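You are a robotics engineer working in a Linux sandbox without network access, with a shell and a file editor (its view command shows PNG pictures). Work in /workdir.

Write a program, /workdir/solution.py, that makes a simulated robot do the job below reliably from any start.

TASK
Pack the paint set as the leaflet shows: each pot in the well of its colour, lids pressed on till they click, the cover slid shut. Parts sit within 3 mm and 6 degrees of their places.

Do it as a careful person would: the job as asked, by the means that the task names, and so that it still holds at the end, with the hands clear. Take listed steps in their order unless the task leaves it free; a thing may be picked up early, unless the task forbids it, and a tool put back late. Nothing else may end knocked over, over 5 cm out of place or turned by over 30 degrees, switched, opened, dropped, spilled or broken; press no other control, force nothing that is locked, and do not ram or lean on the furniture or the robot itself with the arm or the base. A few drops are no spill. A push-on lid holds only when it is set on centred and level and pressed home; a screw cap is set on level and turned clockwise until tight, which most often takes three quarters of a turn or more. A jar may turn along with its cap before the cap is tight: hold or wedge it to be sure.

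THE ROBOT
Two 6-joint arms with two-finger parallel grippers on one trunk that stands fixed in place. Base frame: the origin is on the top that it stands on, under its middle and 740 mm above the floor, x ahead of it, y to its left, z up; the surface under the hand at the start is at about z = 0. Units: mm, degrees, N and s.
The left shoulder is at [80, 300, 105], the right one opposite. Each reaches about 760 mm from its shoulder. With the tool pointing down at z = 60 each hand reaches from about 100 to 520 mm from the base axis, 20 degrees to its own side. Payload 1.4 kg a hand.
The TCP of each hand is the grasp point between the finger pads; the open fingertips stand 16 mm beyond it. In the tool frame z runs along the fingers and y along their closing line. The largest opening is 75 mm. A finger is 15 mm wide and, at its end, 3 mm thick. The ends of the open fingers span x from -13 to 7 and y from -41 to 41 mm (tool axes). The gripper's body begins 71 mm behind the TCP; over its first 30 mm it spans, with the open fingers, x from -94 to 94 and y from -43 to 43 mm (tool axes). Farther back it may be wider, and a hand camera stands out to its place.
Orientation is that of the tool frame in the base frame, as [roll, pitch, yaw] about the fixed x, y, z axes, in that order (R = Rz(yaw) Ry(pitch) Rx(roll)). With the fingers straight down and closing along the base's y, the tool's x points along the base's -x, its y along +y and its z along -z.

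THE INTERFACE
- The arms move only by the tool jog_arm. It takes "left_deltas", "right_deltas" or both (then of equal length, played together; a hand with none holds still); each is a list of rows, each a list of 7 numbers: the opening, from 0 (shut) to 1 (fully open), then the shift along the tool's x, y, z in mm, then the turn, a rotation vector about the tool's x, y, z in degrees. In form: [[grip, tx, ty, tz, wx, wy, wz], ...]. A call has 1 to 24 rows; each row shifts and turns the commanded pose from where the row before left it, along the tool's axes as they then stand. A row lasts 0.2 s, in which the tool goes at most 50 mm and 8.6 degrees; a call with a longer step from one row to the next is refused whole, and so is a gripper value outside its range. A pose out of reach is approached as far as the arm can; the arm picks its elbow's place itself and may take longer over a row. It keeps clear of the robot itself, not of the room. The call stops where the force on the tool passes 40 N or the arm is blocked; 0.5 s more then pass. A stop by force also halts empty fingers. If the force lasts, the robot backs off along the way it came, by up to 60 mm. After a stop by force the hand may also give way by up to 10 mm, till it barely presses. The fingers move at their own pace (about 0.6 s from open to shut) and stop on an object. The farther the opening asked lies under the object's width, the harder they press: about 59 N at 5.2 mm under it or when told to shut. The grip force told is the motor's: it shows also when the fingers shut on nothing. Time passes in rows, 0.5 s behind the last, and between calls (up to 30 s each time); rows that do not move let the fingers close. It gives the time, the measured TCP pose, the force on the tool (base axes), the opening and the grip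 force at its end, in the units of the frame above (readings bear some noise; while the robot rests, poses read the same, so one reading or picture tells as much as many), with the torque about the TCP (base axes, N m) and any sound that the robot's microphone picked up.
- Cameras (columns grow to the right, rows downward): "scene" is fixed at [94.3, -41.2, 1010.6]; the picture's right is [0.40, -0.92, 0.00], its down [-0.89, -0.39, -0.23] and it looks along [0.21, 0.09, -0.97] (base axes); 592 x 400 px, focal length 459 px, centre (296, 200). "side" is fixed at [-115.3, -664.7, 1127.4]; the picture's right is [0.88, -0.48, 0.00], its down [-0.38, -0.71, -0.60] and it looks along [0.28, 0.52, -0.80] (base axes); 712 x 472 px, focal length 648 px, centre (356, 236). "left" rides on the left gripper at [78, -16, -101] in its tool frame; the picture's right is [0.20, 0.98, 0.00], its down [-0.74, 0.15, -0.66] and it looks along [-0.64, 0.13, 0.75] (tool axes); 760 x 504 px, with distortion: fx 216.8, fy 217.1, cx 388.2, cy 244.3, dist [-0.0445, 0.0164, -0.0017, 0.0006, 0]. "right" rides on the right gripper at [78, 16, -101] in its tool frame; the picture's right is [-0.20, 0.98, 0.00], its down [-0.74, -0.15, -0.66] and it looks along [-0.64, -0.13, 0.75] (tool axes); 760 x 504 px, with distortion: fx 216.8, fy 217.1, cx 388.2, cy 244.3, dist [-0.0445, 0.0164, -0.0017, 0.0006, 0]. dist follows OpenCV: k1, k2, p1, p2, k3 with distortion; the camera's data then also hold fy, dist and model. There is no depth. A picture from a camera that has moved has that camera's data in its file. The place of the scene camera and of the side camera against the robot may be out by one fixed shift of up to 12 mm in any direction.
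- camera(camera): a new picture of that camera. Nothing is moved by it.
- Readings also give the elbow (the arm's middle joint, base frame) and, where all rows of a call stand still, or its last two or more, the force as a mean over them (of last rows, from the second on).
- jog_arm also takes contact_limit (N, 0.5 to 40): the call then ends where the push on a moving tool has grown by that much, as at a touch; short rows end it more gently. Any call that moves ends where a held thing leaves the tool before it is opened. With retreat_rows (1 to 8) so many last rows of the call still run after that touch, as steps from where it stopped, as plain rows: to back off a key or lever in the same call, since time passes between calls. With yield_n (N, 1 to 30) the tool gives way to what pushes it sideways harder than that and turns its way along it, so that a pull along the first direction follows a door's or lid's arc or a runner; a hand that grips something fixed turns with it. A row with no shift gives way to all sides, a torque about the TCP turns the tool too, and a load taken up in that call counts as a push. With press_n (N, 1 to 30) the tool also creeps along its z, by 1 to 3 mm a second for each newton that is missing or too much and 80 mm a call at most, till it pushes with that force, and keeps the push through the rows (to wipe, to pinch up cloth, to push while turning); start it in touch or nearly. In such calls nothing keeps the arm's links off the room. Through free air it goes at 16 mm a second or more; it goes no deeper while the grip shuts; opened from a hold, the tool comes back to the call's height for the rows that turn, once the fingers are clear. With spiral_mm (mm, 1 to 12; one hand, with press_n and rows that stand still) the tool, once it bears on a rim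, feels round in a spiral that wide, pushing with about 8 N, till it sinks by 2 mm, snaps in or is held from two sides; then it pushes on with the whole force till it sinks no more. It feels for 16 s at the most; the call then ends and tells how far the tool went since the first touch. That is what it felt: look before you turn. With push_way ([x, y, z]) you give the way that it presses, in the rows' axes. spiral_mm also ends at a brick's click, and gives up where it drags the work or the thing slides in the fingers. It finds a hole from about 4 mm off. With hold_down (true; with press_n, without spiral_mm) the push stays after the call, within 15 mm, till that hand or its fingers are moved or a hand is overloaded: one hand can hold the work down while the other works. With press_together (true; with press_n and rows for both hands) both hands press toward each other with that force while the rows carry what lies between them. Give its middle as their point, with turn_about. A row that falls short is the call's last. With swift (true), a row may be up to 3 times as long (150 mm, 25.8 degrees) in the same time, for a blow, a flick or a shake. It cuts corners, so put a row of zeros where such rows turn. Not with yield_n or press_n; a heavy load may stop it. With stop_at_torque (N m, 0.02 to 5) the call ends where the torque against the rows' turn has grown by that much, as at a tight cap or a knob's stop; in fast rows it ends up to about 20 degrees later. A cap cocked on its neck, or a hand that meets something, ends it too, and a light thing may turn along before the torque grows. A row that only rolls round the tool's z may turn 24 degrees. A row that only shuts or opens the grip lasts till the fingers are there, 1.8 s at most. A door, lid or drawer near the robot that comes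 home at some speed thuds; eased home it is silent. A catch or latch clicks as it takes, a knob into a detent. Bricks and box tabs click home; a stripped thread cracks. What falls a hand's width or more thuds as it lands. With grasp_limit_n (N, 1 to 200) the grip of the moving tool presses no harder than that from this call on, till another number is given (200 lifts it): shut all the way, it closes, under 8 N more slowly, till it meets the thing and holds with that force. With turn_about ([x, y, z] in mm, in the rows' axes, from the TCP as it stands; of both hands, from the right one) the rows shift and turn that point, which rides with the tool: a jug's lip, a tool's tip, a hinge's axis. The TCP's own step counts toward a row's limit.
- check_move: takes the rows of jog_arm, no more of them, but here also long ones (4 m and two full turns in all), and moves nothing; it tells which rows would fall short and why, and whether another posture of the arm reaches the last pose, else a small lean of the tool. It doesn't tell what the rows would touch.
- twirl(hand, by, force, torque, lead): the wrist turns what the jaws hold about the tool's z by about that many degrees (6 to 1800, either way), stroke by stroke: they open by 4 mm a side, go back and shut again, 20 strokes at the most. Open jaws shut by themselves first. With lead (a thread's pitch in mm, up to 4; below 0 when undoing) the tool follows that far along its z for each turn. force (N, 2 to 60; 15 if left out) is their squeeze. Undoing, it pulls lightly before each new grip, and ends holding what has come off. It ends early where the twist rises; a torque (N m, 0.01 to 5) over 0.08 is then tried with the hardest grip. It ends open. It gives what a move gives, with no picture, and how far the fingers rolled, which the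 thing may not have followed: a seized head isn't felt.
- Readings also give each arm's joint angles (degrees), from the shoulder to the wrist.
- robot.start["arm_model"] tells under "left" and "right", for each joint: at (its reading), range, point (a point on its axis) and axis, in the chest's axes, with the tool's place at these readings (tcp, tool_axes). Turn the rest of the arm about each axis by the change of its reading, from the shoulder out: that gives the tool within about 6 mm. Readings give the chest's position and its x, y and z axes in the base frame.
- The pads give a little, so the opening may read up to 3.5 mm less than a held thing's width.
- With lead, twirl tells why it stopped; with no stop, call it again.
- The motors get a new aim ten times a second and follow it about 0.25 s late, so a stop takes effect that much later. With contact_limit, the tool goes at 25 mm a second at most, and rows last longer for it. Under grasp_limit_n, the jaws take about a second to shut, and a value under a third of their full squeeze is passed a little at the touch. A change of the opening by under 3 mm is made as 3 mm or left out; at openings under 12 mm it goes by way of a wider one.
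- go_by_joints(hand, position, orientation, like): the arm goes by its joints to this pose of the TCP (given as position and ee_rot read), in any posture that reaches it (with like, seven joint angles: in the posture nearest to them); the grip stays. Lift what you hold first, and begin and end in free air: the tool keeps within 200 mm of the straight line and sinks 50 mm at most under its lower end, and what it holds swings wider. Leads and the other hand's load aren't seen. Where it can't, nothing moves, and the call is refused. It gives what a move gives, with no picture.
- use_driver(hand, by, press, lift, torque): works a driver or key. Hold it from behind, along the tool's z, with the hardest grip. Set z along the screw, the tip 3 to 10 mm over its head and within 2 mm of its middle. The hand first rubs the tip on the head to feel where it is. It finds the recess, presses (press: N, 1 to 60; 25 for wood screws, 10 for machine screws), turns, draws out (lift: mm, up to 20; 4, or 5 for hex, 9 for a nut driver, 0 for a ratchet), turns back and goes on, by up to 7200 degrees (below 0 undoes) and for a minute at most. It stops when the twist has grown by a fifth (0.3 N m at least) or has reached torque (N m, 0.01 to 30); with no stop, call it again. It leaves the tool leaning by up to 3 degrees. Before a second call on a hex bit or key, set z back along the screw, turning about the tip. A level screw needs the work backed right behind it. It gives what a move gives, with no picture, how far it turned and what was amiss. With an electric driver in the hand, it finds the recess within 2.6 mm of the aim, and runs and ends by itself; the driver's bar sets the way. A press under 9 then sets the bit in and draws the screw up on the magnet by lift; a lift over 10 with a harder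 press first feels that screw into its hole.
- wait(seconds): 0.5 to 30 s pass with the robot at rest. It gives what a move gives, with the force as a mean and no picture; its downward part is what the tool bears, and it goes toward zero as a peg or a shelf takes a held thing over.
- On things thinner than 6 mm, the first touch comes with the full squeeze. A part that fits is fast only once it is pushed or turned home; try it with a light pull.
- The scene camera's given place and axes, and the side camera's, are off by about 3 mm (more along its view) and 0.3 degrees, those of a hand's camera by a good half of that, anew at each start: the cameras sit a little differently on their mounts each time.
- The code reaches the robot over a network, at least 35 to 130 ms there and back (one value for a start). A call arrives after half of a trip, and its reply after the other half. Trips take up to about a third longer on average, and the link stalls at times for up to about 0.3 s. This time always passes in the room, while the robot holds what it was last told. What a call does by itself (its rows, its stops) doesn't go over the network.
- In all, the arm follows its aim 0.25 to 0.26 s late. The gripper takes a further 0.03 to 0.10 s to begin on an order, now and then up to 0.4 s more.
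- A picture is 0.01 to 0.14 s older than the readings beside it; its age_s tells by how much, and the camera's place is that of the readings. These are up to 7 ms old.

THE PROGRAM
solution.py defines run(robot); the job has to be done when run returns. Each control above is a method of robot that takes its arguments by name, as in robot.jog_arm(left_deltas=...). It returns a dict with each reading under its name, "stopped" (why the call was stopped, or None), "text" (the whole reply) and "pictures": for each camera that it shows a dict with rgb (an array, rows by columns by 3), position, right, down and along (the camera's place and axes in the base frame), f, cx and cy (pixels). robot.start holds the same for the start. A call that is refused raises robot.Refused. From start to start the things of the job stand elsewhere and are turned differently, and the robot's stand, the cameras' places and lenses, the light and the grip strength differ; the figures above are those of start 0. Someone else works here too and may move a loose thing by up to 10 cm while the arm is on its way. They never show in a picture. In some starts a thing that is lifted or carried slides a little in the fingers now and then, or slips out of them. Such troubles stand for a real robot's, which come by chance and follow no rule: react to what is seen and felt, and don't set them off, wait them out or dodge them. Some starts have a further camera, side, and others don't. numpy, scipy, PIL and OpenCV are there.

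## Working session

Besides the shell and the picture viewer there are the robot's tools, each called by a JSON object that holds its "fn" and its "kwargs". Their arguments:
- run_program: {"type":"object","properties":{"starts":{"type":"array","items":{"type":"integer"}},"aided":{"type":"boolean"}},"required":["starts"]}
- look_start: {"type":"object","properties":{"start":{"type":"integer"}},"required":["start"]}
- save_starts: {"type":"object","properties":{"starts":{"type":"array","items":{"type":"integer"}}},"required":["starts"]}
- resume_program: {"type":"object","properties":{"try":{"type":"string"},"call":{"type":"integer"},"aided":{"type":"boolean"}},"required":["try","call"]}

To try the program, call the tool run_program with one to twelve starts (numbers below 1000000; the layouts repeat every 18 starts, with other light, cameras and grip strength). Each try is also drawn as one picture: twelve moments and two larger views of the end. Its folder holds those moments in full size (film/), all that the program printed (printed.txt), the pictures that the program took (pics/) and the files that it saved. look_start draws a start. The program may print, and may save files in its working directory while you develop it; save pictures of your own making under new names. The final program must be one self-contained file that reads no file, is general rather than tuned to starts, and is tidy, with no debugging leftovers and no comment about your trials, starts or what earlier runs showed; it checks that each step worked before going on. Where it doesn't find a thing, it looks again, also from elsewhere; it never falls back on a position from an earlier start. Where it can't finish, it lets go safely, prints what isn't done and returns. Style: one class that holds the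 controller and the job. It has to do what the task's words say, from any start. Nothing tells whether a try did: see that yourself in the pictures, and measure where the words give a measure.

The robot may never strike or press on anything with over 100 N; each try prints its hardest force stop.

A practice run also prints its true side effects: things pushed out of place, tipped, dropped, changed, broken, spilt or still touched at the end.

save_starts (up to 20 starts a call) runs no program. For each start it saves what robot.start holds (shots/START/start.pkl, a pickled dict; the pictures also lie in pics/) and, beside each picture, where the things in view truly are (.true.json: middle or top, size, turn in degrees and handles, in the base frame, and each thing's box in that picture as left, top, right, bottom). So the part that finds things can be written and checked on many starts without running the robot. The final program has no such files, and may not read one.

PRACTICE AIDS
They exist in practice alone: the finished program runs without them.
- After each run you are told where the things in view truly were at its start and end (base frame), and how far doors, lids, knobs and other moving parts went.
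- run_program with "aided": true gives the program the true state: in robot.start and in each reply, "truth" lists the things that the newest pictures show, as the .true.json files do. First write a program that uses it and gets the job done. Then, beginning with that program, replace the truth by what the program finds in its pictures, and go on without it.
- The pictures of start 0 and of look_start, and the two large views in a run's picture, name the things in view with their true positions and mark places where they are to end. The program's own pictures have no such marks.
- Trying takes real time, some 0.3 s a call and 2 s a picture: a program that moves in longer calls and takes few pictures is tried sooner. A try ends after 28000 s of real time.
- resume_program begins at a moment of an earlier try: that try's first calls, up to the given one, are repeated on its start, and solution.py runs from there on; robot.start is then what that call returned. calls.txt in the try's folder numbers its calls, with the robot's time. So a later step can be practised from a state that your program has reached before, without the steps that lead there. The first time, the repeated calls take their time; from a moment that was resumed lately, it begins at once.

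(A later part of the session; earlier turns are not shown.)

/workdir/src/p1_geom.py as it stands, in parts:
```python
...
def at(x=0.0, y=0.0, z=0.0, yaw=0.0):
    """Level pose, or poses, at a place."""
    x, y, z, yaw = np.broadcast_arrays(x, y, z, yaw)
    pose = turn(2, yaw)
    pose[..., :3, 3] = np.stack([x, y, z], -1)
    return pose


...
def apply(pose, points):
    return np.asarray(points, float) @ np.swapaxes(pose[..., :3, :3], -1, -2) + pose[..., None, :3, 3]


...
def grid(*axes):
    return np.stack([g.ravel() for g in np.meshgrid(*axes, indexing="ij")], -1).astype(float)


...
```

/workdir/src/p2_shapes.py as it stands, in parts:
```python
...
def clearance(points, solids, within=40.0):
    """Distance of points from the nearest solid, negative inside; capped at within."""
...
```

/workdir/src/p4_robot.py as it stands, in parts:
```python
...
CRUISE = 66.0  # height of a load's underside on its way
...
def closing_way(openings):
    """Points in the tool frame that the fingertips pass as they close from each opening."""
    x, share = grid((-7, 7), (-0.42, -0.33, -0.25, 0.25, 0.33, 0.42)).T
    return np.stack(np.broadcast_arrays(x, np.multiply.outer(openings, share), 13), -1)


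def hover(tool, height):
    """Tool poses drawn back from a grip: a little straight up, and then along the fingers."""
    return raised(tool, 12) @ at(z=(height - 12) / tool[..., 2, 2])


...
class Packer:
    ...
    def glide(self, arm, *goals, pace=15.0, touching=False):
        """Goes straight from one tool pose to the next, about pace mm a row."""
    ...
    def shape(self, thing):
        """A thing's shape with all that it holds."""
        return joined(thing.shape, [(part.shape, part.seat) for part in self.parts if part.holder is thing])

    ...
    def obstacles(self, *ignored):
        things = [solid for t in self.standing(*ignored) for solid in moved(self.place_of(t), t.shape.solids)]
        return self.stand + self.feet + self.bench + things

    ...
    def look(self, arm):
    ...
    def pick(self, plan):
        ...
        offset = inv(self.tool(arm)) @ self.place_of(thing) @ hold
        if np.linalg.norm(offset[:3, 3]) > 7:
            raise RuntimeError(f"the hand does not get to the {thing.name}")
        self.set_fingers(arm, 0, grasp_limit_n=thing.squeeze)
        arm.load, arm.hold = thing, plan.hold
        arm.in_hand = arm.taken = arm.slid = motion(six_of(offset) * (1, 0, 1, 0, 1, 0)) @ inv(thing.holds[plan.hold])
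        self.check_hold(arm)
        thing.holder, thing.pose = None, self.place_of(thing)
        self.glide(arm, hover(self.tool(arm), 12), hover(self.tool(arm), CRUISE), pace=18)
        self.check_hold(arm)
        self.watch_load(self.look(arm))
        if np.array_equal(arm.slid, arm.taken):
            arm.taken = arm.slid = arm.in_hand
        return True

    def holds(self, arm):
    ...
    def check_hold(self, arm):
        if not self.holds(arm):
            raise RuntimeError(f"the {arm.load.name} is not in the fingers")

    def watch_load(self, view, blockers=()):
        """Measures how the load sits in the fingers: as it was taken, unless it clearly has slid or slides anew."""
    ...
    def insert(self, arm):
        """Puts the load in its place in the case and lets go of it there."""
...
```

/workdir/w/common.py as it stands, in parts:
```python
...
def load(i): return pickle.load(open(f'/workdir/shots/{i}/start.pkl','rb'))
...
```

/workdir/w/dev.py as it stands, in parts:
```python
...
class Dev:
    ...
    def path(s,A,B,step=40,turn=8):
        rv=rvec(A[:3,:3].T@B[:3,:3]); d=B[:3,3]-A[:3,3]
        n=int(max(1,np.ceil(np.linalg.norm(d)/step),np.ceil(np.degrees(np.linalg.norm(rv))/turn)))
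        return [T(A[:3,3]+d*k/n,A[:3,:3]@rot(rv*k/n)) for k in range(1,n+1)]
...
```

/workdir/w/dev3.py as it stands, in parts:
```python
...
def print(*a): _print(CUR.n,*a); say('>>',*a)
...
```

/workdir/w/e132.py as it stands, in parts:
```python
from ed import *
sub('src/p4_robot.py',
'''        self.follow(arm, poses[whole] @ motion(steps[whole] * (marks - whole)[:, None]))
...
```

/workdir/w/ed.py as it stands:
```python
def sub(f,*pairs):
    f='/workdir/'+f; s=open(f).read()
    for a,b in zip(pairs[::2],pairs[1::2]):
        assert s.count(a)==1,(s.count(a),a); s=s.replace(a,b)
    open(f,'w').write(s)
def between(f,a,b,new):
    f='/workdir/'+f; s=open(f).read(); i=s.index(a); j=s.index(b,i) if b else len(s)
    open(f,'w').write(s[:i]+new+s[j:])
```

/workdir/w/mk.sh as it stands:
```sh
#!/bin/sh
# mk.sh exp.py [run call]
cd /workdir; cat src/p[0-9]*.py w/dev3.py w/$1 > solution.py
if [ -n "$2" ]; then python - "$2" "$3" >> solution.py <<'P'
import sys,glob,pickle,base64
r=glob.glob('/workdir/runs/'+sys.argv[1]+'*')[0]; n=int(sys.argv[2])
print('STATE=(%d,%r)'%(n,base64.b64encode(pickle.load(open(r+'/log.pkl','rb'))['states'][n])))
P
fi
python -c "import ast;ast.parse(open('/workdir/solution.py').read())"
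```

```bash
cd /workdir; d=$(ls -d runs/*_start176 | tail -1); echo $d; grep -v "push\|watch" $d/dev.txt | cut -c1-200; sh w/mk.sh none.py 050_start176 306
```

```text
runs/052_start176
306 == lid of the blue pot right lean -16 hold 1 val 0.01 from [ 130 -301    0    0] goal None case [ 307 -223    0  -90]
309   spot lid of the blue pot OK 66 0.84 [ 9.8  4.6 -1.3 -1.2 -1.2  0. ] z -1.3
311   spot lid of the blue pot OK 72 0.88 [-0.2  1.   0.9  0.7  0.8  0. ] z -0.4
313 >> old pick: the lid of the blue pot is not in the fingers 10.4
318   settle right [-1.   2.9  3.7  0.7  0.1 -2.1]
319 # mark lid of the blue pot
323   locate case 1 0.7 [ 309 -221    0  -89]
323   locate cover 1 0.85 [ 389 -612    0  103]
323   locate lid of the blue pot 1 0.89 None
325   locate lid of the blue pot 3 0.89 None
328   locate lid of the blue pot 4 0.89 [ 161 -253    0    0]
330 == lid of the blue pot right lean -8 hold 2 val 0.23 from [ 161 -253    0    0] goal None case [ 309 -221    0  -89]
334   spot lid of the blue pot OK 72 0.93 [ 2.2 -0.4  0.4 -0.3  0.4  0. ] z 0.4
336   spot lid of the blue pot OK 71 0.94 [-0.7  0.4  1.2  0.5 -0.9 -0. ] z 1.6
338 >> lid of the blue pot: the lid of the blue pot is not in the fingers
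343   settle right [ 0.1 -0.3  4.5 -0.5  0.5 -0.1]
348   locate case 1 0.7 [ 309 -221    0  -89]
348   locate cover 1 0.85 [ 389 -612    0  103]
348   locate lid of the blue pot 1 0.89 None
350   locate lid of the blue pot 3 0.89 None
353   locate lid of the blue pot 4 0.89 [ 161 -253    0    0]
355 == lid of the blue pot right lean -8 hold 2 val 0.14 from [ 161 -253    0    0] goal None case [ 309 -221    0  -89]
359   spot lid of the blue pot OK 72 0.9 [ 2.  -0.5  0.7  0.  -0.   0. ] z 0.7
361   spot lid of the blue pot OK 71 0.96 [-0.5 -0.1  1.2  0.4 -0.3 -0. ] z 1.8
363 >> lid of the blue pot: the lid of the blue pot is not in the fingers
368   settle right [-0.6  0.1  3.1 -0.3  0.4 -0.1]
373   locate case 1 0.7 [ 309 -221    0  -89]
373   locate cover 1 0.85 [ 389 -612    0  103]
373   locate lid of the blue pot 1 0.89 None
375   locate lid of the blue pot 3 0.89 None
378   locate lid of the blue pot 4 0.89 [ 161 -253    0    0]
380 == lid of the blue pot right lean -16 hold 2 val 0.09 from [ 161 -253    0    0] goal None case [ 309 -221    0  -89]
384   spot lid of the blue pot OK 65 0.97 [ 2.2 -1.7  1.5 -0.1 -1.   0. ] z 1.5
386   spot lid of the blue pot OK 71 0.9 [-0.1  0.3 -0.4  0.4  0.6 -0. ] z 1.1
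388 >> lid of the blue pot: the lid of the blue pot is not in the fingers
393   settle right [-0.9 -0.2  2.2 -0.2  0.4 -0.1]
399   locate case 1 0.7 [ 309 -221    0  -89]
399   locate cover 1 0.85 [ 389 -612    0  103]
399   locate lid of the blue pot 1 0.89 None
401   locate lid of the blue pot 3 0.89 None
404   locate lid of the blue pot 4 0.89 [ 161 -251    0    0]
406 == lid of the blue pot right lean 6 hold 2 val 0.09 from [ 161 -251    0    0] goal None case [ 309 -221    0  -89]
410   spot lid of the blue pot OK 73 0.88 [ 1.  -0.7  1.5  0.1 -0.2  0. ] z 1.5
412   spot lid of the blue pot OK 73 0.93 [ 0.4  0.8  0.2 -0.1 -0.1  0. ] z 1.7
414 >> lid of the blue pot: the lid of the blue pot is not in the fingers
419   settle right [ 1.4  0.1  2.7  0.3 -0.2 -0.1]
424   locate case 1 0.7 [ 309 -221    0  -89]
424   locate cover 1 0.85 [ 389 -612    0  103]
424   locate lid of the blue pot 1 0.89 None
426   locate lid of the blue pot 3 0.89 None
429   locate lid of the blue pot 4 0.89 [ 161 -254    0    0]
431 == lid of the blue pot right lean 0 hold 0 val 0.13 from [ 161 -254    0    0] goal None case [ 309 -221    0  -89]
434   spot lid of the blue pot OK 73 0.9 [ 0.5  2.2  1.  -0.2 -0.1 -0. ] z 1.0
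436   spot lid of the blue pot OK 73 0.91 [ 0.2 -0.4 -0.6  0.3 -0.7 -0. ] z 0.4
440   load 42 0.9 [ 0.3  0.1  0.5 -0.   0.3 -0. ] k0 [0. 3. 3.] w 31.0
449   !! jog_arm None snap []
452 # mark cover
452 == cover right lean 24 hold 0 val 0.81 from [ 389 -612    0  103] goal None case [ 310 -221    0  -89]
454   spot cover OK 302 0.95 [-2.7 -5.7 -1.8 -1.  -0.3 -0.3] z -1.8
456   spot cover OK 280 0.93 [-1.5  1.8 -0.3 -0.1  0.2  0.4] z -2.1
460   load 249 0.96 [ 0.1  0.   0.1 -0.  -0.1 -0.2] k0 [ 0. -0. -0.] w 13.3
480 >> The paint set is packed.
480 >> real 289
```

{"fn": "resume_program", "kwargs": {"try": "050_start176", "call": 306}}

```text
start 176: the program ran to its end; ended at 611 s after 56 calls; force stops 0; side effects: none; picture: runs/053_start176/film.png
truly, at the start (base frame, mm): paint case middle [296.0, -247.0, 26.0], turned -89.0 degrees; long divider middle [300.0, 12.0, 14.0], turned 0.0 degrees; short divider middle [300.0, -23.0, 14.0], turned 0.0 degrees; short divider middle [300.0, -58.0, 14.0], turned 0.0 degrees; short divider middle [300.0, -93.0, 14.0], turned 0.0 degrees; paint pot middle [123.0, -526.0, 16.0], turned 76.0 degrees; paint pot middle [424.0, -176.0, 16.0], turned -169.0 degrees; paint pot middle [131.0, -401.0, 16.0], turned 7.0 degrees; paint pot middle [245.0, -391.0, 16.0], turned 179.0 degrees; chunky brush middle [118.0, -127.0, 6.0], turned -112.0 degrees; sliding cover middle [386.0, -612.0, 10.0], turned -77.0 degrees; pot lid middle [141.0, -306.0, 6.0], turned 113.0 degrees; pot lid middle [132.0, -184.0, 6.0], turned -63.0 degrees; pot lid middle [329.0, -436.0, 6.0], turned -47.0 degrees; pot lid middle [409.0, -268.0, 6.0], turned 24.0 degrees; roof plate middle [325.0, 205.0, 15.0], turned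 -90.0 degrees
truly, at the end (base frame, mm): paint case middle [310.0, -225.0, 26.0], turned -89.0 degrees; long divider middle [293.0, -226.0, 21.0], turned 91.0 degrees; short divider middle [309.0, -182.0, 21.0], turned 1.0 degrees; short divider middle [309.0, -225.0, 21.0], turned 1.0 degrees; short divider middle [310.0, -268.0, 21.0], turned 1.0 degrees; paint pot middle [328.0, -203.0, 20.0], turned -94.0 degrees; paint pot middle [330.0, -247.0, 20.0], turned 168.0 degrees; chunky brush middle [273.0, -227.0, 29.0], turned -89.0 degrees; sliding cover middle [310.0, -227.0, 54.0], turned -89.0 degrees; pot lid middle [331.0, -290.0, 35.0], turned -95.0 degrees; pot lid middle [330.0, -247.0, 35.0], turned 13.0 degrees; pot lid middle [329.0, -160.0, 35.0], turned -91.0 degrees; pot lid middle [328.0, -203.0, 35.0], turned 132.0 degrees; large raindrop piece middle [247.0, -805.0, 141.0], turned -105.0 degrees; cap bead middle [187.0, 360.0, 9.0], turned -90.0 degrees; umbrella piece middle [363.0, -806.0, 141.0], turned -70.0 degrees
362 The paint set is packed.
362 real 106
```

```bash
cd /workdir; d=$(ls -d runs/*_start176 | tail -1); echo $d; grep -v "push\|watch" $d/dev.txt | cut -c1-200; cp w/final_046.py solution.py
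```

```text
runs/053_start176
306 # mark lid of the blue pot
306 == lid of the blue pot right lean -16 hold 1 val 0.01 from [ 130 -301    0    0] goal None case [ 307 -223    0  -90]
308   settle right [-6.6  2.  -0.9  0.9 -1.4 -3.1]
311   spot lid of the blue pot OK 66 0.87 [10.   5.1 -1.5 -1.1 -0.9  0. ] z -1.5
311 == lid of the blue pot right lean -24 hold 0 val 0.16 from [ 140 -305   -2  -45] goal None case [ 307 -223    0  -90]
312   settle right [-2.4  3.5 -0.2  0.6 -1.7 -1.4]
315   spot lid of the blue pot OK 65 1.0 [-0.8 -0.3 -0.5  0.3 -0.   0. ] z -0.5
317   spot lid of the blue pot OK 64 0.95 [ 0.1  0.5 -0.4 -0.7 -0.7  0. ] z -0.8
321   load 40 0.75 [ 0.3  0.  -0.  -0.1 -0.2  0. ] k0 [0. 2. 3.] w 31.3
331   !! jog_arm None snap []
334 # mark cover
334 == cover right lean 24 hold 0 val 0.81 from [ 389 -612    0  103] goal None case [ 308 -224    0  -90]
336   spot cover OK 302 0.94 [-2.9 -5.3 -1.8 -1.  -0.3 -0.2] z -1.8
338   spot cover OK 279 0.93 [-1.2  1.6 -0.2 -0.2  0.1  0.3] z -2.1
342   load 249 0.96 [ 0.1  0.2  0.3 -0.  -0.4  0. ] k0 [0. 0. 0.] w 13.3
362 >> The paint set is packed.
362 >> real 106
```

```bash
cd /workdir; python - <<'EOF'
import sys; sys.path.insert(0,'w')
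from lib import *
L=pickle.load(open('runs/052_start176/log.pkl','rb'))
for m in L['moves']:
    if m['n'] in (337,338,339,340,362,363,387,388,413,414,437,438):
        r=m['r']; print(m['n'],m['h'],'cmd',m['cmd'][:3,3].round(1),'pos',r['right_position'],r['right_ee_rot'],'F',r['right_force'],'w',r['right_grip_width'])
EOF
cd w; python show.py 052_start176 336,386,412,436 0.9 "(130,0,650,330)"
```

```text
337 right cmd [ 178.9 -253.    16.9] pos [178.6, -252.1, 18.9] [177.7, -8.6, -87.9] F [0.4, 1.7, 2.1] w 75.1
338 right cmd [ 178.9 -253.    16.9] pos [177.0, -251.6, 19.1] [177.1, -8.3, -87.7] F [1.3, 3.5, 3.7] w 56.5
339 right cmd [ 175.4 -253.7    6.7] pos [176.9, -251.8, 18.3] [177.0, -8.4, -87.7] F [-3.2, 0.5, 16.2] w 56.5
340 right cmd [ 176.9 -251.8   18.3] pos [176.1, -252.2, 19.3] [176.9, -8.5, -87.6] F [1.7, 1.6, 0.0] w 56.5
362 right cmd [ 179.9 -252.6   16. ] pos [179.6, -253.5, 18.7] [177.6, -8.8, -87.5] F [-0.9, 1.4, 1.9] w 74.5
363 right cmd [ 179.9 -252.6   16. ] pos [177.0, -253.1, 19.1] [176.9, -8.5, -87.5] F [-0.1, 0.7, 4.9] w 56.5
387 right cmd [ 179.7 -247.2   17.6] pos [179.9, -246.1, 19.7] [177.6, -16.6, -72.5] F [0.7, -0.1, 2.1] w 74.5
388 right cmd [ 179.7 -247.2   17.6] pos [176.8, -247.1, 19.9] [177.0, -16.5, -73.5] F [-0.8, 2.1, 3.1] w 58.6
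413 right cmd [ 177.4 -257.1   16.4] pos [179.0, -258.2, 19.1] [178.8, 5.4, -103.1] F [1.5, -1.9, 1.7] w 74.5
414 right cmd [ 177.4 -257.1   16.4] pos [176.9, -257.9, 18.4] [178.4, 5.2, -102.2] F [1.0, -3.0, 3.7] w 60.0
437 right cmd [ 161.9 -255.    18.4] pos [161.5, -254.3, 21.4] [-180.0, -0.1, 166.8] F [0.7, -1.1, 1.1] w 53.6
438 right cmd [ 161.9 -255.    18.4] pos [161.3, -254.3, 20.9] [-179.8, 0.2, 166.8] F [2.4, 1.1, 2.5] w 31.0
```

View /workdir/w/m.png

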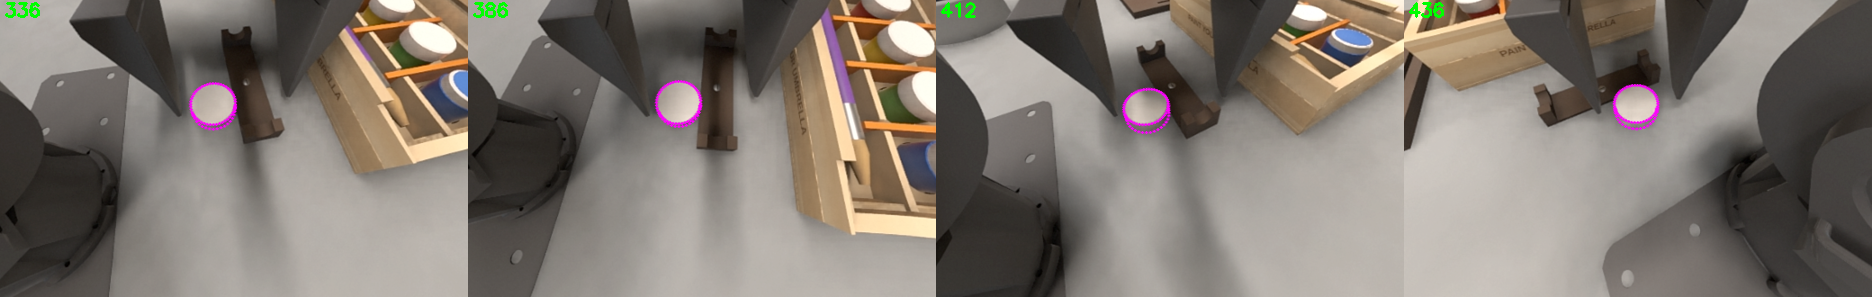

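```bash
cd /workdir/w && python - <<'EOF'
from ed import *
sub('src/p4_robot.py','np.multiply.outer(openings, share), 13), -1)','np.multiply.outer(openings, share), 15.5), -1)')
EOF
cd .. && sh w/mk.sh none.py 052_start176 319
```

```text
(no output)
```

{"fn": "resume_program", "kwargs": {"try": "052_start176", "call": 319}}

```text
start 176: the program ran to its end; ended at 651 s after 60 calls; force stops 0; side effects: none; picture: runs/054_start176/film.png
truly, at the start (base frame, mm): paint case middle [296.0, -247.0, 26.0], turned -89.0 degrees; long divider middle [300.0, 12.0, 14.0], turned 0.0 degrees; short divider middle [300.0, -23.0, 14.0], turned 0.0 degrees; short divider middle [300.0, -58.0, 14.0], turned 0.0 degrees; short divider middle [300.0, -93.0, 14.0], turned 0.0 degrees; paint pot middle [123.0, -526.0, 16.0], turned 76.0 degrees; paint pot middle [424.0, -176.0, 16.0], turned -169.0 degrees; paint pot middle [131.0, -401.0, 16.0], turned 7.0 degrees; paint pot middle [245.0, -391.0, 16.0], turned 179.0 degrees; chunky brush middle [118.0, -127.0, 6.0], turned -112.0 degrees; sliding cover middle [386.0, -612.0, 10.0], turned -77.0 degrees; pot lid middle [141.0, -306.0, 6.0], turned 113.0 degrees; pot lid middle [132.0, -184.0, 6.0], turned -63.0 degrees; pot lid middle [329.0, -436.0, 6.0], turned -47.0 degrees; pot lid middle [409.0, -268.0, 6.0], turned 24.0 degrees; roof plate middle [325.0, 205.0, 15.0], turned -90.0 degrees
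truly, at the end (base frame, mm): paint case middle [310.0, -224.0, 26.0], turned -89.0 degrees; long divider middle [294.0, -224.0, 21.0], turned 91.0 degrees; short divider middle [309.0, -181.0, 21.0], turned 1.0 degrees; short divider middle [310.0, -223.0, 21.0], turned 1.0 degrees; short divider middle [311.0, -267.0, 21.0], turned 1.0 degrees; paint pot middle [330.0, -201.0, 20.0], turned -95.0 degrees; paint pot middle [331.0, -245.0, 20.0], turned 169.0 degrees; chunky brush middle [273.0, -225.0, 29.0], turned -89.0 degrees; sliding cover middle [311.0, -225.0, 54.0], turned -89.0 degrees; pot lid middle [332.0, -287.0, 35.0], turned 18.0 degrees; pot lid middle [331.0, -245.0, 35.0], turned 14.0 degrees; pot lid middle [330.0, -159.0, 35.0], turned -91.0 degrees; pot lid middle [330.0, -201.0, 35.0], turned 131.0 degrees; large raindrop piece middle [247.0, -805.0, 141.0], turned -105.0 degrees; cap bead middle [187.0, 360.0, 9.0], turned -90.0 degrees; umbrella piece middle [363.0, -806.0, 141.0], turned -70.0 degrees
379 The paint set is packed.
379 real 114
```

```bash
cd /workdir; d=$(ls -d runs/*_start176 | tail -1); echo $d; grep -v "push\|watch" $d/dev.txt | cut -c1-200; cp w/final_046.py solution.py
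```

```text
runs/054_start176
319 # mark lid of the blue pot
323   locate case 1 0.7 [ 309 -221    0  -89]
323   locate cover 1 0.85 [ 389 -612    0  103]
323   locate lid of the blue pot 1 0.89 None
325   locate lid of the blue pot 3 0.89 None
328   locate lid of the blue pot 4 0.89 [ 161 -253    0    0]
330 == lid of the blue pot right lean -8 hold 0 val 0.07 from [ 161 -253    0    0] goal None case [ 309 -221    0  -89]
333   spot lid of the blue pot OK 66 0.85 [-1.   0.9 -1.2 -0.5 -1.3 -0. ] z -1.2
335   spot lid of the blue pot OK 72 0.9 [-0.2  0.   2.1  0.6  0.9  0. ] z 1.0
339   load 41 1.0 [ 1.   0.3  0.4  0.2 -0.  -0. ] k0 [0. 1. 1.] w 31.0
348   !! jog_arm None snap []
351 # mark cover
351 == cover right lean 24 hold 0 val 0.81 from [ 389 -612    0  103] goal None case [ 309 -222   -1  -89]
353   spot cover OK 302 0.94 [-3.1 -5.6 -1.7 -1.  -0.3 -0.2] z -1.7
355   spot cover OK 279 0.92 [-0.9  1.8 -0.3 -0.   0.2  0.3] z -2.1
359   load 248 0.97 [ 0.2  0.1  0.2 -0.  -0.3 -0.1] k0 [0. 0. 0.] w 13.3
379 >> The paint set is packed.
379 >> real 114
```

```bash
cd /workdir/w && cat > e133.py <<'EOF'
from ed import *
sub('src/p4_robot.py',
'''        self.glide(arm, hover(self.tool(arm), 12), hover(self.tool(arm), CRUISE), pace=18)
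        self.check_hold(arm)
        self.watch_load(self.look(arm))
        if np.array_equal(arm.slid, arm.taken):
            arm.taken = arm.slid = arm.in_hand
        return True
''',
'''        self.lift(arm, self.obstacles(measured))
        return True

    def lift(self, arm, solids):
        """Raises the load, a little away from any solid that it could rub on, and looks at how it is held."""
        nudges = at(*grid((0, -6, 6), (0, -6, 6)).T)
        free = clearance(apply(nudges @ arm.load.pose, arm.load.shape.edges[:, :3]), solids, 6).min(1)
        tool = nudges[free.argmax()] @ self.tool(arm)
        self.glide(arm, hover(tool, 12), hover(tool, CRUISE), pace=18)
        self.check_hold(arm)
        self.watch_load(self.look(arm))
        if np.array_equal(arm.slid, arm.taken):
            arm.taken = arm.slid = arm.in_hand
''')
EOF
python e133.py; cd ..; for s in 137 155; do awk '/# mark cover/{p=1} p' runs/042_start$s/dev.txt | cut -c1-170 | head -12; done
```

```text
344 # mark cover
344 == cover right lean 0 hold 0 val 0.58 from [ 146 -466    0  177] goal None case [ 303 -128    0  -92]
347   spot cover OK 282 0.95 [ 0.3 -1.3  2.2  0.7 -0.7  0.1] z 2.2
349   spot cover OK 268 0.81 [-1.   0.8 -0.4  0.3 -0.2  0.4] z 1.8
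353   load 183 0.83 [-1.1  2.1 -2.1 15.1  2.1  0.4] SLIDk2 [ 0. 58. 59.] w 13.3
353 >> cover: the cover cannot be brought over its place
361 == cover right lean 12 hold 0 val 0.87 from [ 166 -509    0  105] goal None case [ 303 -128    0  -92]
364   spot cover OK 288 0.93 [ 0.5 -1.   2.2 -1.2 -0.7 -0.3] z 2.2
366   spot cover OK 275 0.92 [-0.5  1.1  0.2 -0.1 -0.   0.3] z 2.3
370   load 245 0.94 [ 0.5  0.1  0.8 -0.1 -0.4 -0.2] k0 [0. 1. 1.] w 13.3
372   watch [167.2  -0.9  22.4  -0.3   0.5  -0.1] case 739 0.82 1.0 | load 245 0.93 [-0.2 -0.   0.   0.1  0.   0.1] k0 [0. 0. 0.] w 13.3 trim [ 1.1 -0.5  1. ]
374   watch [168.2  -3.2  13.2  -5.3   0.8   0.4] case 770 0.83 0.9 | load 245 0.95 [-0.3 -0.   0.   0.   0.   0.1] k0 [0. 0. 0.] w 13.3 trim [ 0.7 -0.3  1.2]
390 # mark cover
390 == cover right lean 0 hold 0 val 0.58 from [ 147 -467    0  177] goal None case [ 301 -132    0  -91]
393   spot cover OK 283 0.94 [ 1.2 -2.2  1.9  0.7 -0.8 -0.1] z 1.9
395   spot cover OK 269 0.76 [-0.6  0.7  0.   0.3 -0.1  0.4] z 1.9
399   load 183 0.91 [-0.4  2.7 -2.4 14.6  2.1  0.6] SLIDk3 [ 0. 56. 76.] w 13.3
399 >> cover: the cover cannot be brought over its place
407 == cover right lean 12 hold 0 val 0.87 from [ 165 -509    0  105] goal None case [ 301 -132    0  -91]
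410   spot cover OK 288 0.94 [ 0.2 -0.7  2.2 -1.3 -0.7 -0.1] z 2.2
412   spot cover OK 275 0.92 [ 0.4  0.9  0.2 -0.1 -0.   0.2] z 2.5
416   load 247 0.93 [ 0.6  0.   0.1 -0.2 -0.4  0.1] k0 [0. 0. 0.] w 13.3
418   watch [169.5  -1.5  20.5  -0.8   0.3   0.2] case 765 0.86 0.5 | load 246 0.92 [-0.3  0.  -0.   0.1 -0.1  0. ] k0 [ 0.  0. -0.] w 13.3 trim [ 1.1 -0.1  2.3]
420   watch [167.8  -2.5  13.7  -5.3   1.    0.1] case 788 0.84 0.6 | load 245 0.95 [-0.2  0.  -0.   0.1 -0.   0. ] k0 [ 0. -0.  0.] w 13.3 trim [ 0.7 -0.2  2.3]
```

```bash
cd /workdir && sh w/mk.sh none.py 042_start155 390
```

```text
(no output)
```

{"fn": "resume_program", "kwargs": {"try": "042_start155", "call": 390}}

```text
start 155: the program ran to its end; ended at 849 s after 30 calls; force stops 0; side effects: none; picture: runs/055_start155/film.png
truly, at the start (base frame, mm): paint case middle [308.0, -130.0, 26.0], turned -92.0 degrees; long divider middle [300.0, 112.0, 14.0], turned 0.0 degrees; short divider middle [300.0, 77.0, 14.0], turned 0.0 degrees; short divider middle [300.0, 42.0, 14.0], turned 0.0 degrees; short divider middle [300.0, 7.0, 14.0], turned 0.0 degrees; paint pot middle [199.0, -341.0, 16.0], turned -161.0 degrees; paint pot middle [429.0, -27.0, 16.0], turned 36.0 degrees; paint pot middle [418.0, -216.0, 16.0], turned 72.0 degrees; paint pot middle [310.0, -464.0, 16.0], turned 125.0 degrees; chunky brush middle [314.0, -285.0, 6.0], turned 29.0 degrees; sliding cover middle [152.0, -463.0, 10.0], turned -3.0 degrees; pot lid middle [442.0, -140.0, 6.0], turned 16.0 degrees; pot lid middle [130.0, -189.0, 6.0], turned 134.0 degrees; pot lid middle [123.0, -2.0, 6.0], turned -55.0 degrees; pot lid middle [428.0, -440.0, 6.0], turned 42.0 degrees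; roof plate middle [325.0, 305.0, 15.0], turned -90.0 degrees
truly, at the end (base frame, mm): paint case middle [305.0, -129.0, 26.0], turned -92.0 degrees; long divider middle [288.0, -128.0, 21.0], turned -92.0 degrees; short divider middle [306.0, -86.0, 21.0], turned -2.0 degrees; short divider middle [305.0, -129.0, 21.0], turned -2.0 degrees; short divider middle [303.0, -172.0, 21.0], turned -2.0 degrees; paint pot middle [327.0, -65.0, 20.0], turned -17.0 degrees; paint pot middle [325.0, -108.0, 20.0], turned 93.0 degrees; paint pot middle [323.0, -151.0, 20.0], turned 144.0 degrees; paint pot middle [323.0, -195.0, 20.0], turned -119.0 degrees; chunky brush middle [268.0, -128.0, 29.0], turned -92.0 degrees; sliding cover middle [305.0, -131.0, 54.0], turned 88.0 degrees; pot lid middle [327.0, -65.0, 35.0], turned 75.0 degrees; pot lid middle [323.0, -195.0, 35.0], turned -154.0 degrees; pot lid middle [325.0, -108.0, 35.0], turned -59.0 degrees; pot lid middle [323.0, -151.0, 35.0], turned 146.0 degrees; large raindrop piece middle [247.0, -705.0, 141.0], turned -105.0 degrees
420 The paint set is packed.
420 real 63
```

```bash
cd /workdir; d=$(ls -d runs/*_start155 | tail -1); echo $d; grep -v "push\|watch" $d/dev.txt | cut -c1-200; cp w/final_046.py solution.py; python - <<EOF
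import sys; sys.path.insert(0,'w')
from lib import *
L=pickle.load(open('$d/log.pkl','rb'))
for m in L['moves'][:8]:
        r=m['r']; print(m['n'],m['h'],'cmd',m['cmd'][:3,3].round(1),'pos',r['right_position'],r['right_ee_rot'],'F',r['right_force'],'w',r['right_grip_width'],r['right_joint angles'])
EOF
```

```text
runs/055_start155
390 # mark cover
390 == cover right lean 0 hold 0 val 0.58 from [ 147 -467    0  177] goal None case [ 301 -132    0  -91]
393   spot cover OK 283 0.96 [ 0.9 -2.   1.7  0.7 -0.8 -0.1] z 1.7
395   spot cover OK 269 0.78 [-0.6  0.3 -0.1  0.2 -0.2  0.4] z 1.6
399   load 243 0.95 [-0.3  1.7 -0.4  6.7  1.5  0.5] SLIDk2 [ 0. 85. 87.] w 13.3
420 >> The paint set is packed.
420 >> real 63
391 right cmd [ 150.1 -454.1   91.3] pos [219.8, -434.0, 87.4] [-179.0, -0.7, 133.6] F [1.9, 0.2, 0.0] w 34.2 [-40.5, -2.8, 0.0, 116.0, 67.6, 90.9, 5.8]
392 right cmd [ 150.1 -454.1   91.3] pos [150.3, -458.5, 89.0] [-178.5, -1.6, 88.3] F [0.8, -1.6, 0.9] w 34.2 [-65.8, -8.7, 0.0, 121.0, 69.7, 90.6, 25.9]
394 right cmd [ 150.9 -453.7   33.8] pos [150.7, -454.7, 36.0] [-177.5, -1.9, 87.9] F [-1.4, -1.2, 1.2] w 34.2 [-64.9, -5.5, 0.0, 130.9, 57.4, 91.3, 27.2]
396 right cmd [ 151.1 -454.5   22. ] pos [151.2, -455.7, 23.9] [-177.3, -1.7, 88.8] F [-1.0, 1.4, 1.4] w 34.2 [-64.4, -4.1, 0.0, 132.6, 54.1, 91.7, 26.8]
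397 right cmd [ 151.1 -454.5   22. ] pos [151.1, -455.3, 23.5] [-177.3, -1.7, 88.8] F [-1.5, -1.3, 1.8] w 13.0 [-64.4, -4.1, 0.0, 132.8, 54.0, 91.6, 26.8]
398 right cmd [ 154.4 -462.    96.9] pos [153.5, -462.0, 91.7] [-177.9, -0.8, 88.4] F [-1.2, 0.9, -1.9] w 13.3 [-64.7, -8.2, 0.0, 120.0, 69.8, 91.5, 26.8]
400 right cmd [ 302.2 -301.2   93. ] pos [303.1, -301.5, 89.8] [-178.0, -9.4, 179.4] F [-4.2, -0.2, -1.6] w 13.3 [0.7, 12.6, 0.0, 101.1, 75.8, 91.8, 1.2]
402 right cmd [ 298.3 -300.7   84.4] pos [298.9, -303.3, 80.9] [-178.7, -14.7, 179.8] F [-7.0, 0.1, -2.8] w 13.3 [0.0, 16.9, 0.0, 99.6, 78.3, 91.3, 0.3]
```

```bash
cd /workdir && sed -i 's/nudges = at(\*grid((0, -6, 6), (0, -6, 6)).T)/nudges = at(*grid((0, -10, 10), (0, -10, 10)).T)/' src/p4_robot.py && sh w/mk.sh none.py 042_start155 390
```

```text
(no output)
```

{"fn": "resume_program", "kwargs": {"try": "042_start155", "call": 390}}

```text
start 155: the program ran to its end; ended at 848 s after 30 calls; force stops 0; side effects: none; picture: runs/056_start155/film.png
truly, at the start (base frame, mm): paint case middle [308.0, -130.0, 26.0], turned -92.0 degrees; long divider middle [300.0, 112.0, 14.0], turned 0.0 degrees; short divider middle [300.0, 77.0, 14.0], turned 0.0 degrees; short divider middle [300.0, 42.0, 14.0], turned 0.0 degrees; short divider middle [300.0, 7.0, 14.0], turned 0.0 degrees; paint pot middle [199.0, -341.0, 16.0], turned -161.0 degrees; paint pot middle [429.0, -27.0, 16.0], turned 36.0 degrees; paint pot middle [418.0, -216.0, 16.0], turned 72.0 degrees; paint pot middle [310.0, -464.0, 16.0], turned 125.0 degrees; chunky brush middle [314.0, -285.0, 6.0], turned 29.0 degrees; sliding cover middle [152.0, -463.0, 10.0], turned -3.0 degrees; pot lid middle [442.0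, -140.0, 6.0], turned 16.0 degrees; pot lid middle [130.0, -189.0, 6.0], turned 134.0 degrees; pot lid middle [123.0, -2.0, 6.0], turned -55.0 degrees; pot lid middle [428.0, -440.0, 6.0], turned 42.0 degrees; roof plate middle [325.0, 305.0, 15.0], turned -90.0 degrees
truly, at the end (base frame, mm): paint case middle [305.0, -130.0, 26.0], turned -92.0 degrees; long divider middle [289.0, -129.0, 21.0], turned -92.0 degrees; short divider middle [306.0, -87.0, 21.0], turned -2.0 degrees; short divider middle [305.0, -129.0, 21.0], turned -2.0 degrees; short divider middle [304.0, -172.0, 21.0], turned -2.0 degrees; paint pot middle [326.0, -108.0, 20.0], turned 93.0 degrees; paint pot middle [324.0, -152.0, 20.0], turned 144.0 degrees; paint pot middle [323.0, -195.0, 20.0], turned -119.0 degrees; chunky brush middle [268.0, -129.0, 29.0], turned -92.0 degrees; sliding cover middle [305.0, -131.0, 54.0], turned 88.0 degrees; pot lid middle [327.0, -65.0, 35.0], turned 75.0 degrees; pot lid middle [326.0, -108.0, 35.0], turned -59.0 degrees; pot lid middle [324.0, -152.0, 35.0], turned 146.0 degrees; large raindrop piece middle [247.0, -705.0, 141.0], turned -105.0 degrees; cap bead middle [187.0, 460.0, 9.0], turned -90.0 degrees; umbrella piece middle [254.0, -791.0, 141.0], turned -81.0 degrees
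420 The paint set is packed.
420 real 58
```

```bash
cd /workdir; d=$(ls -d runs/*_start155 | tail -1); echo $d; grep -v "push\|watch" $d/dev.txt | cut -c1-200; cp w/final_046.py solution.py
```

```text
runs/056_start155
390 # mark cover
390 == cover right lean 0 hold 0 val 0.58 from [ 147 -467    0  177] goal None case [ 301 -132    0  -91]
393   spot cover OK 283 0.96 [ 0.9 -2.   1.7  0.7 -0.8 -0.1] z 1.7
395   spot cover OK 270 0.77 [-0.6  0.4 -0.   0.3 -0.   0.3] z 1.7
399   load 244 0.73 [ 0.3 -0.   1.2  0.1 -0.2  0.1] k0 [0. 2. 2.] w 13.0
420 >> The paint set is packed.
420 >> real 58
```

```bash
cd /workdir && sh w/mk.sh none.py
```

```text
(no output)
```

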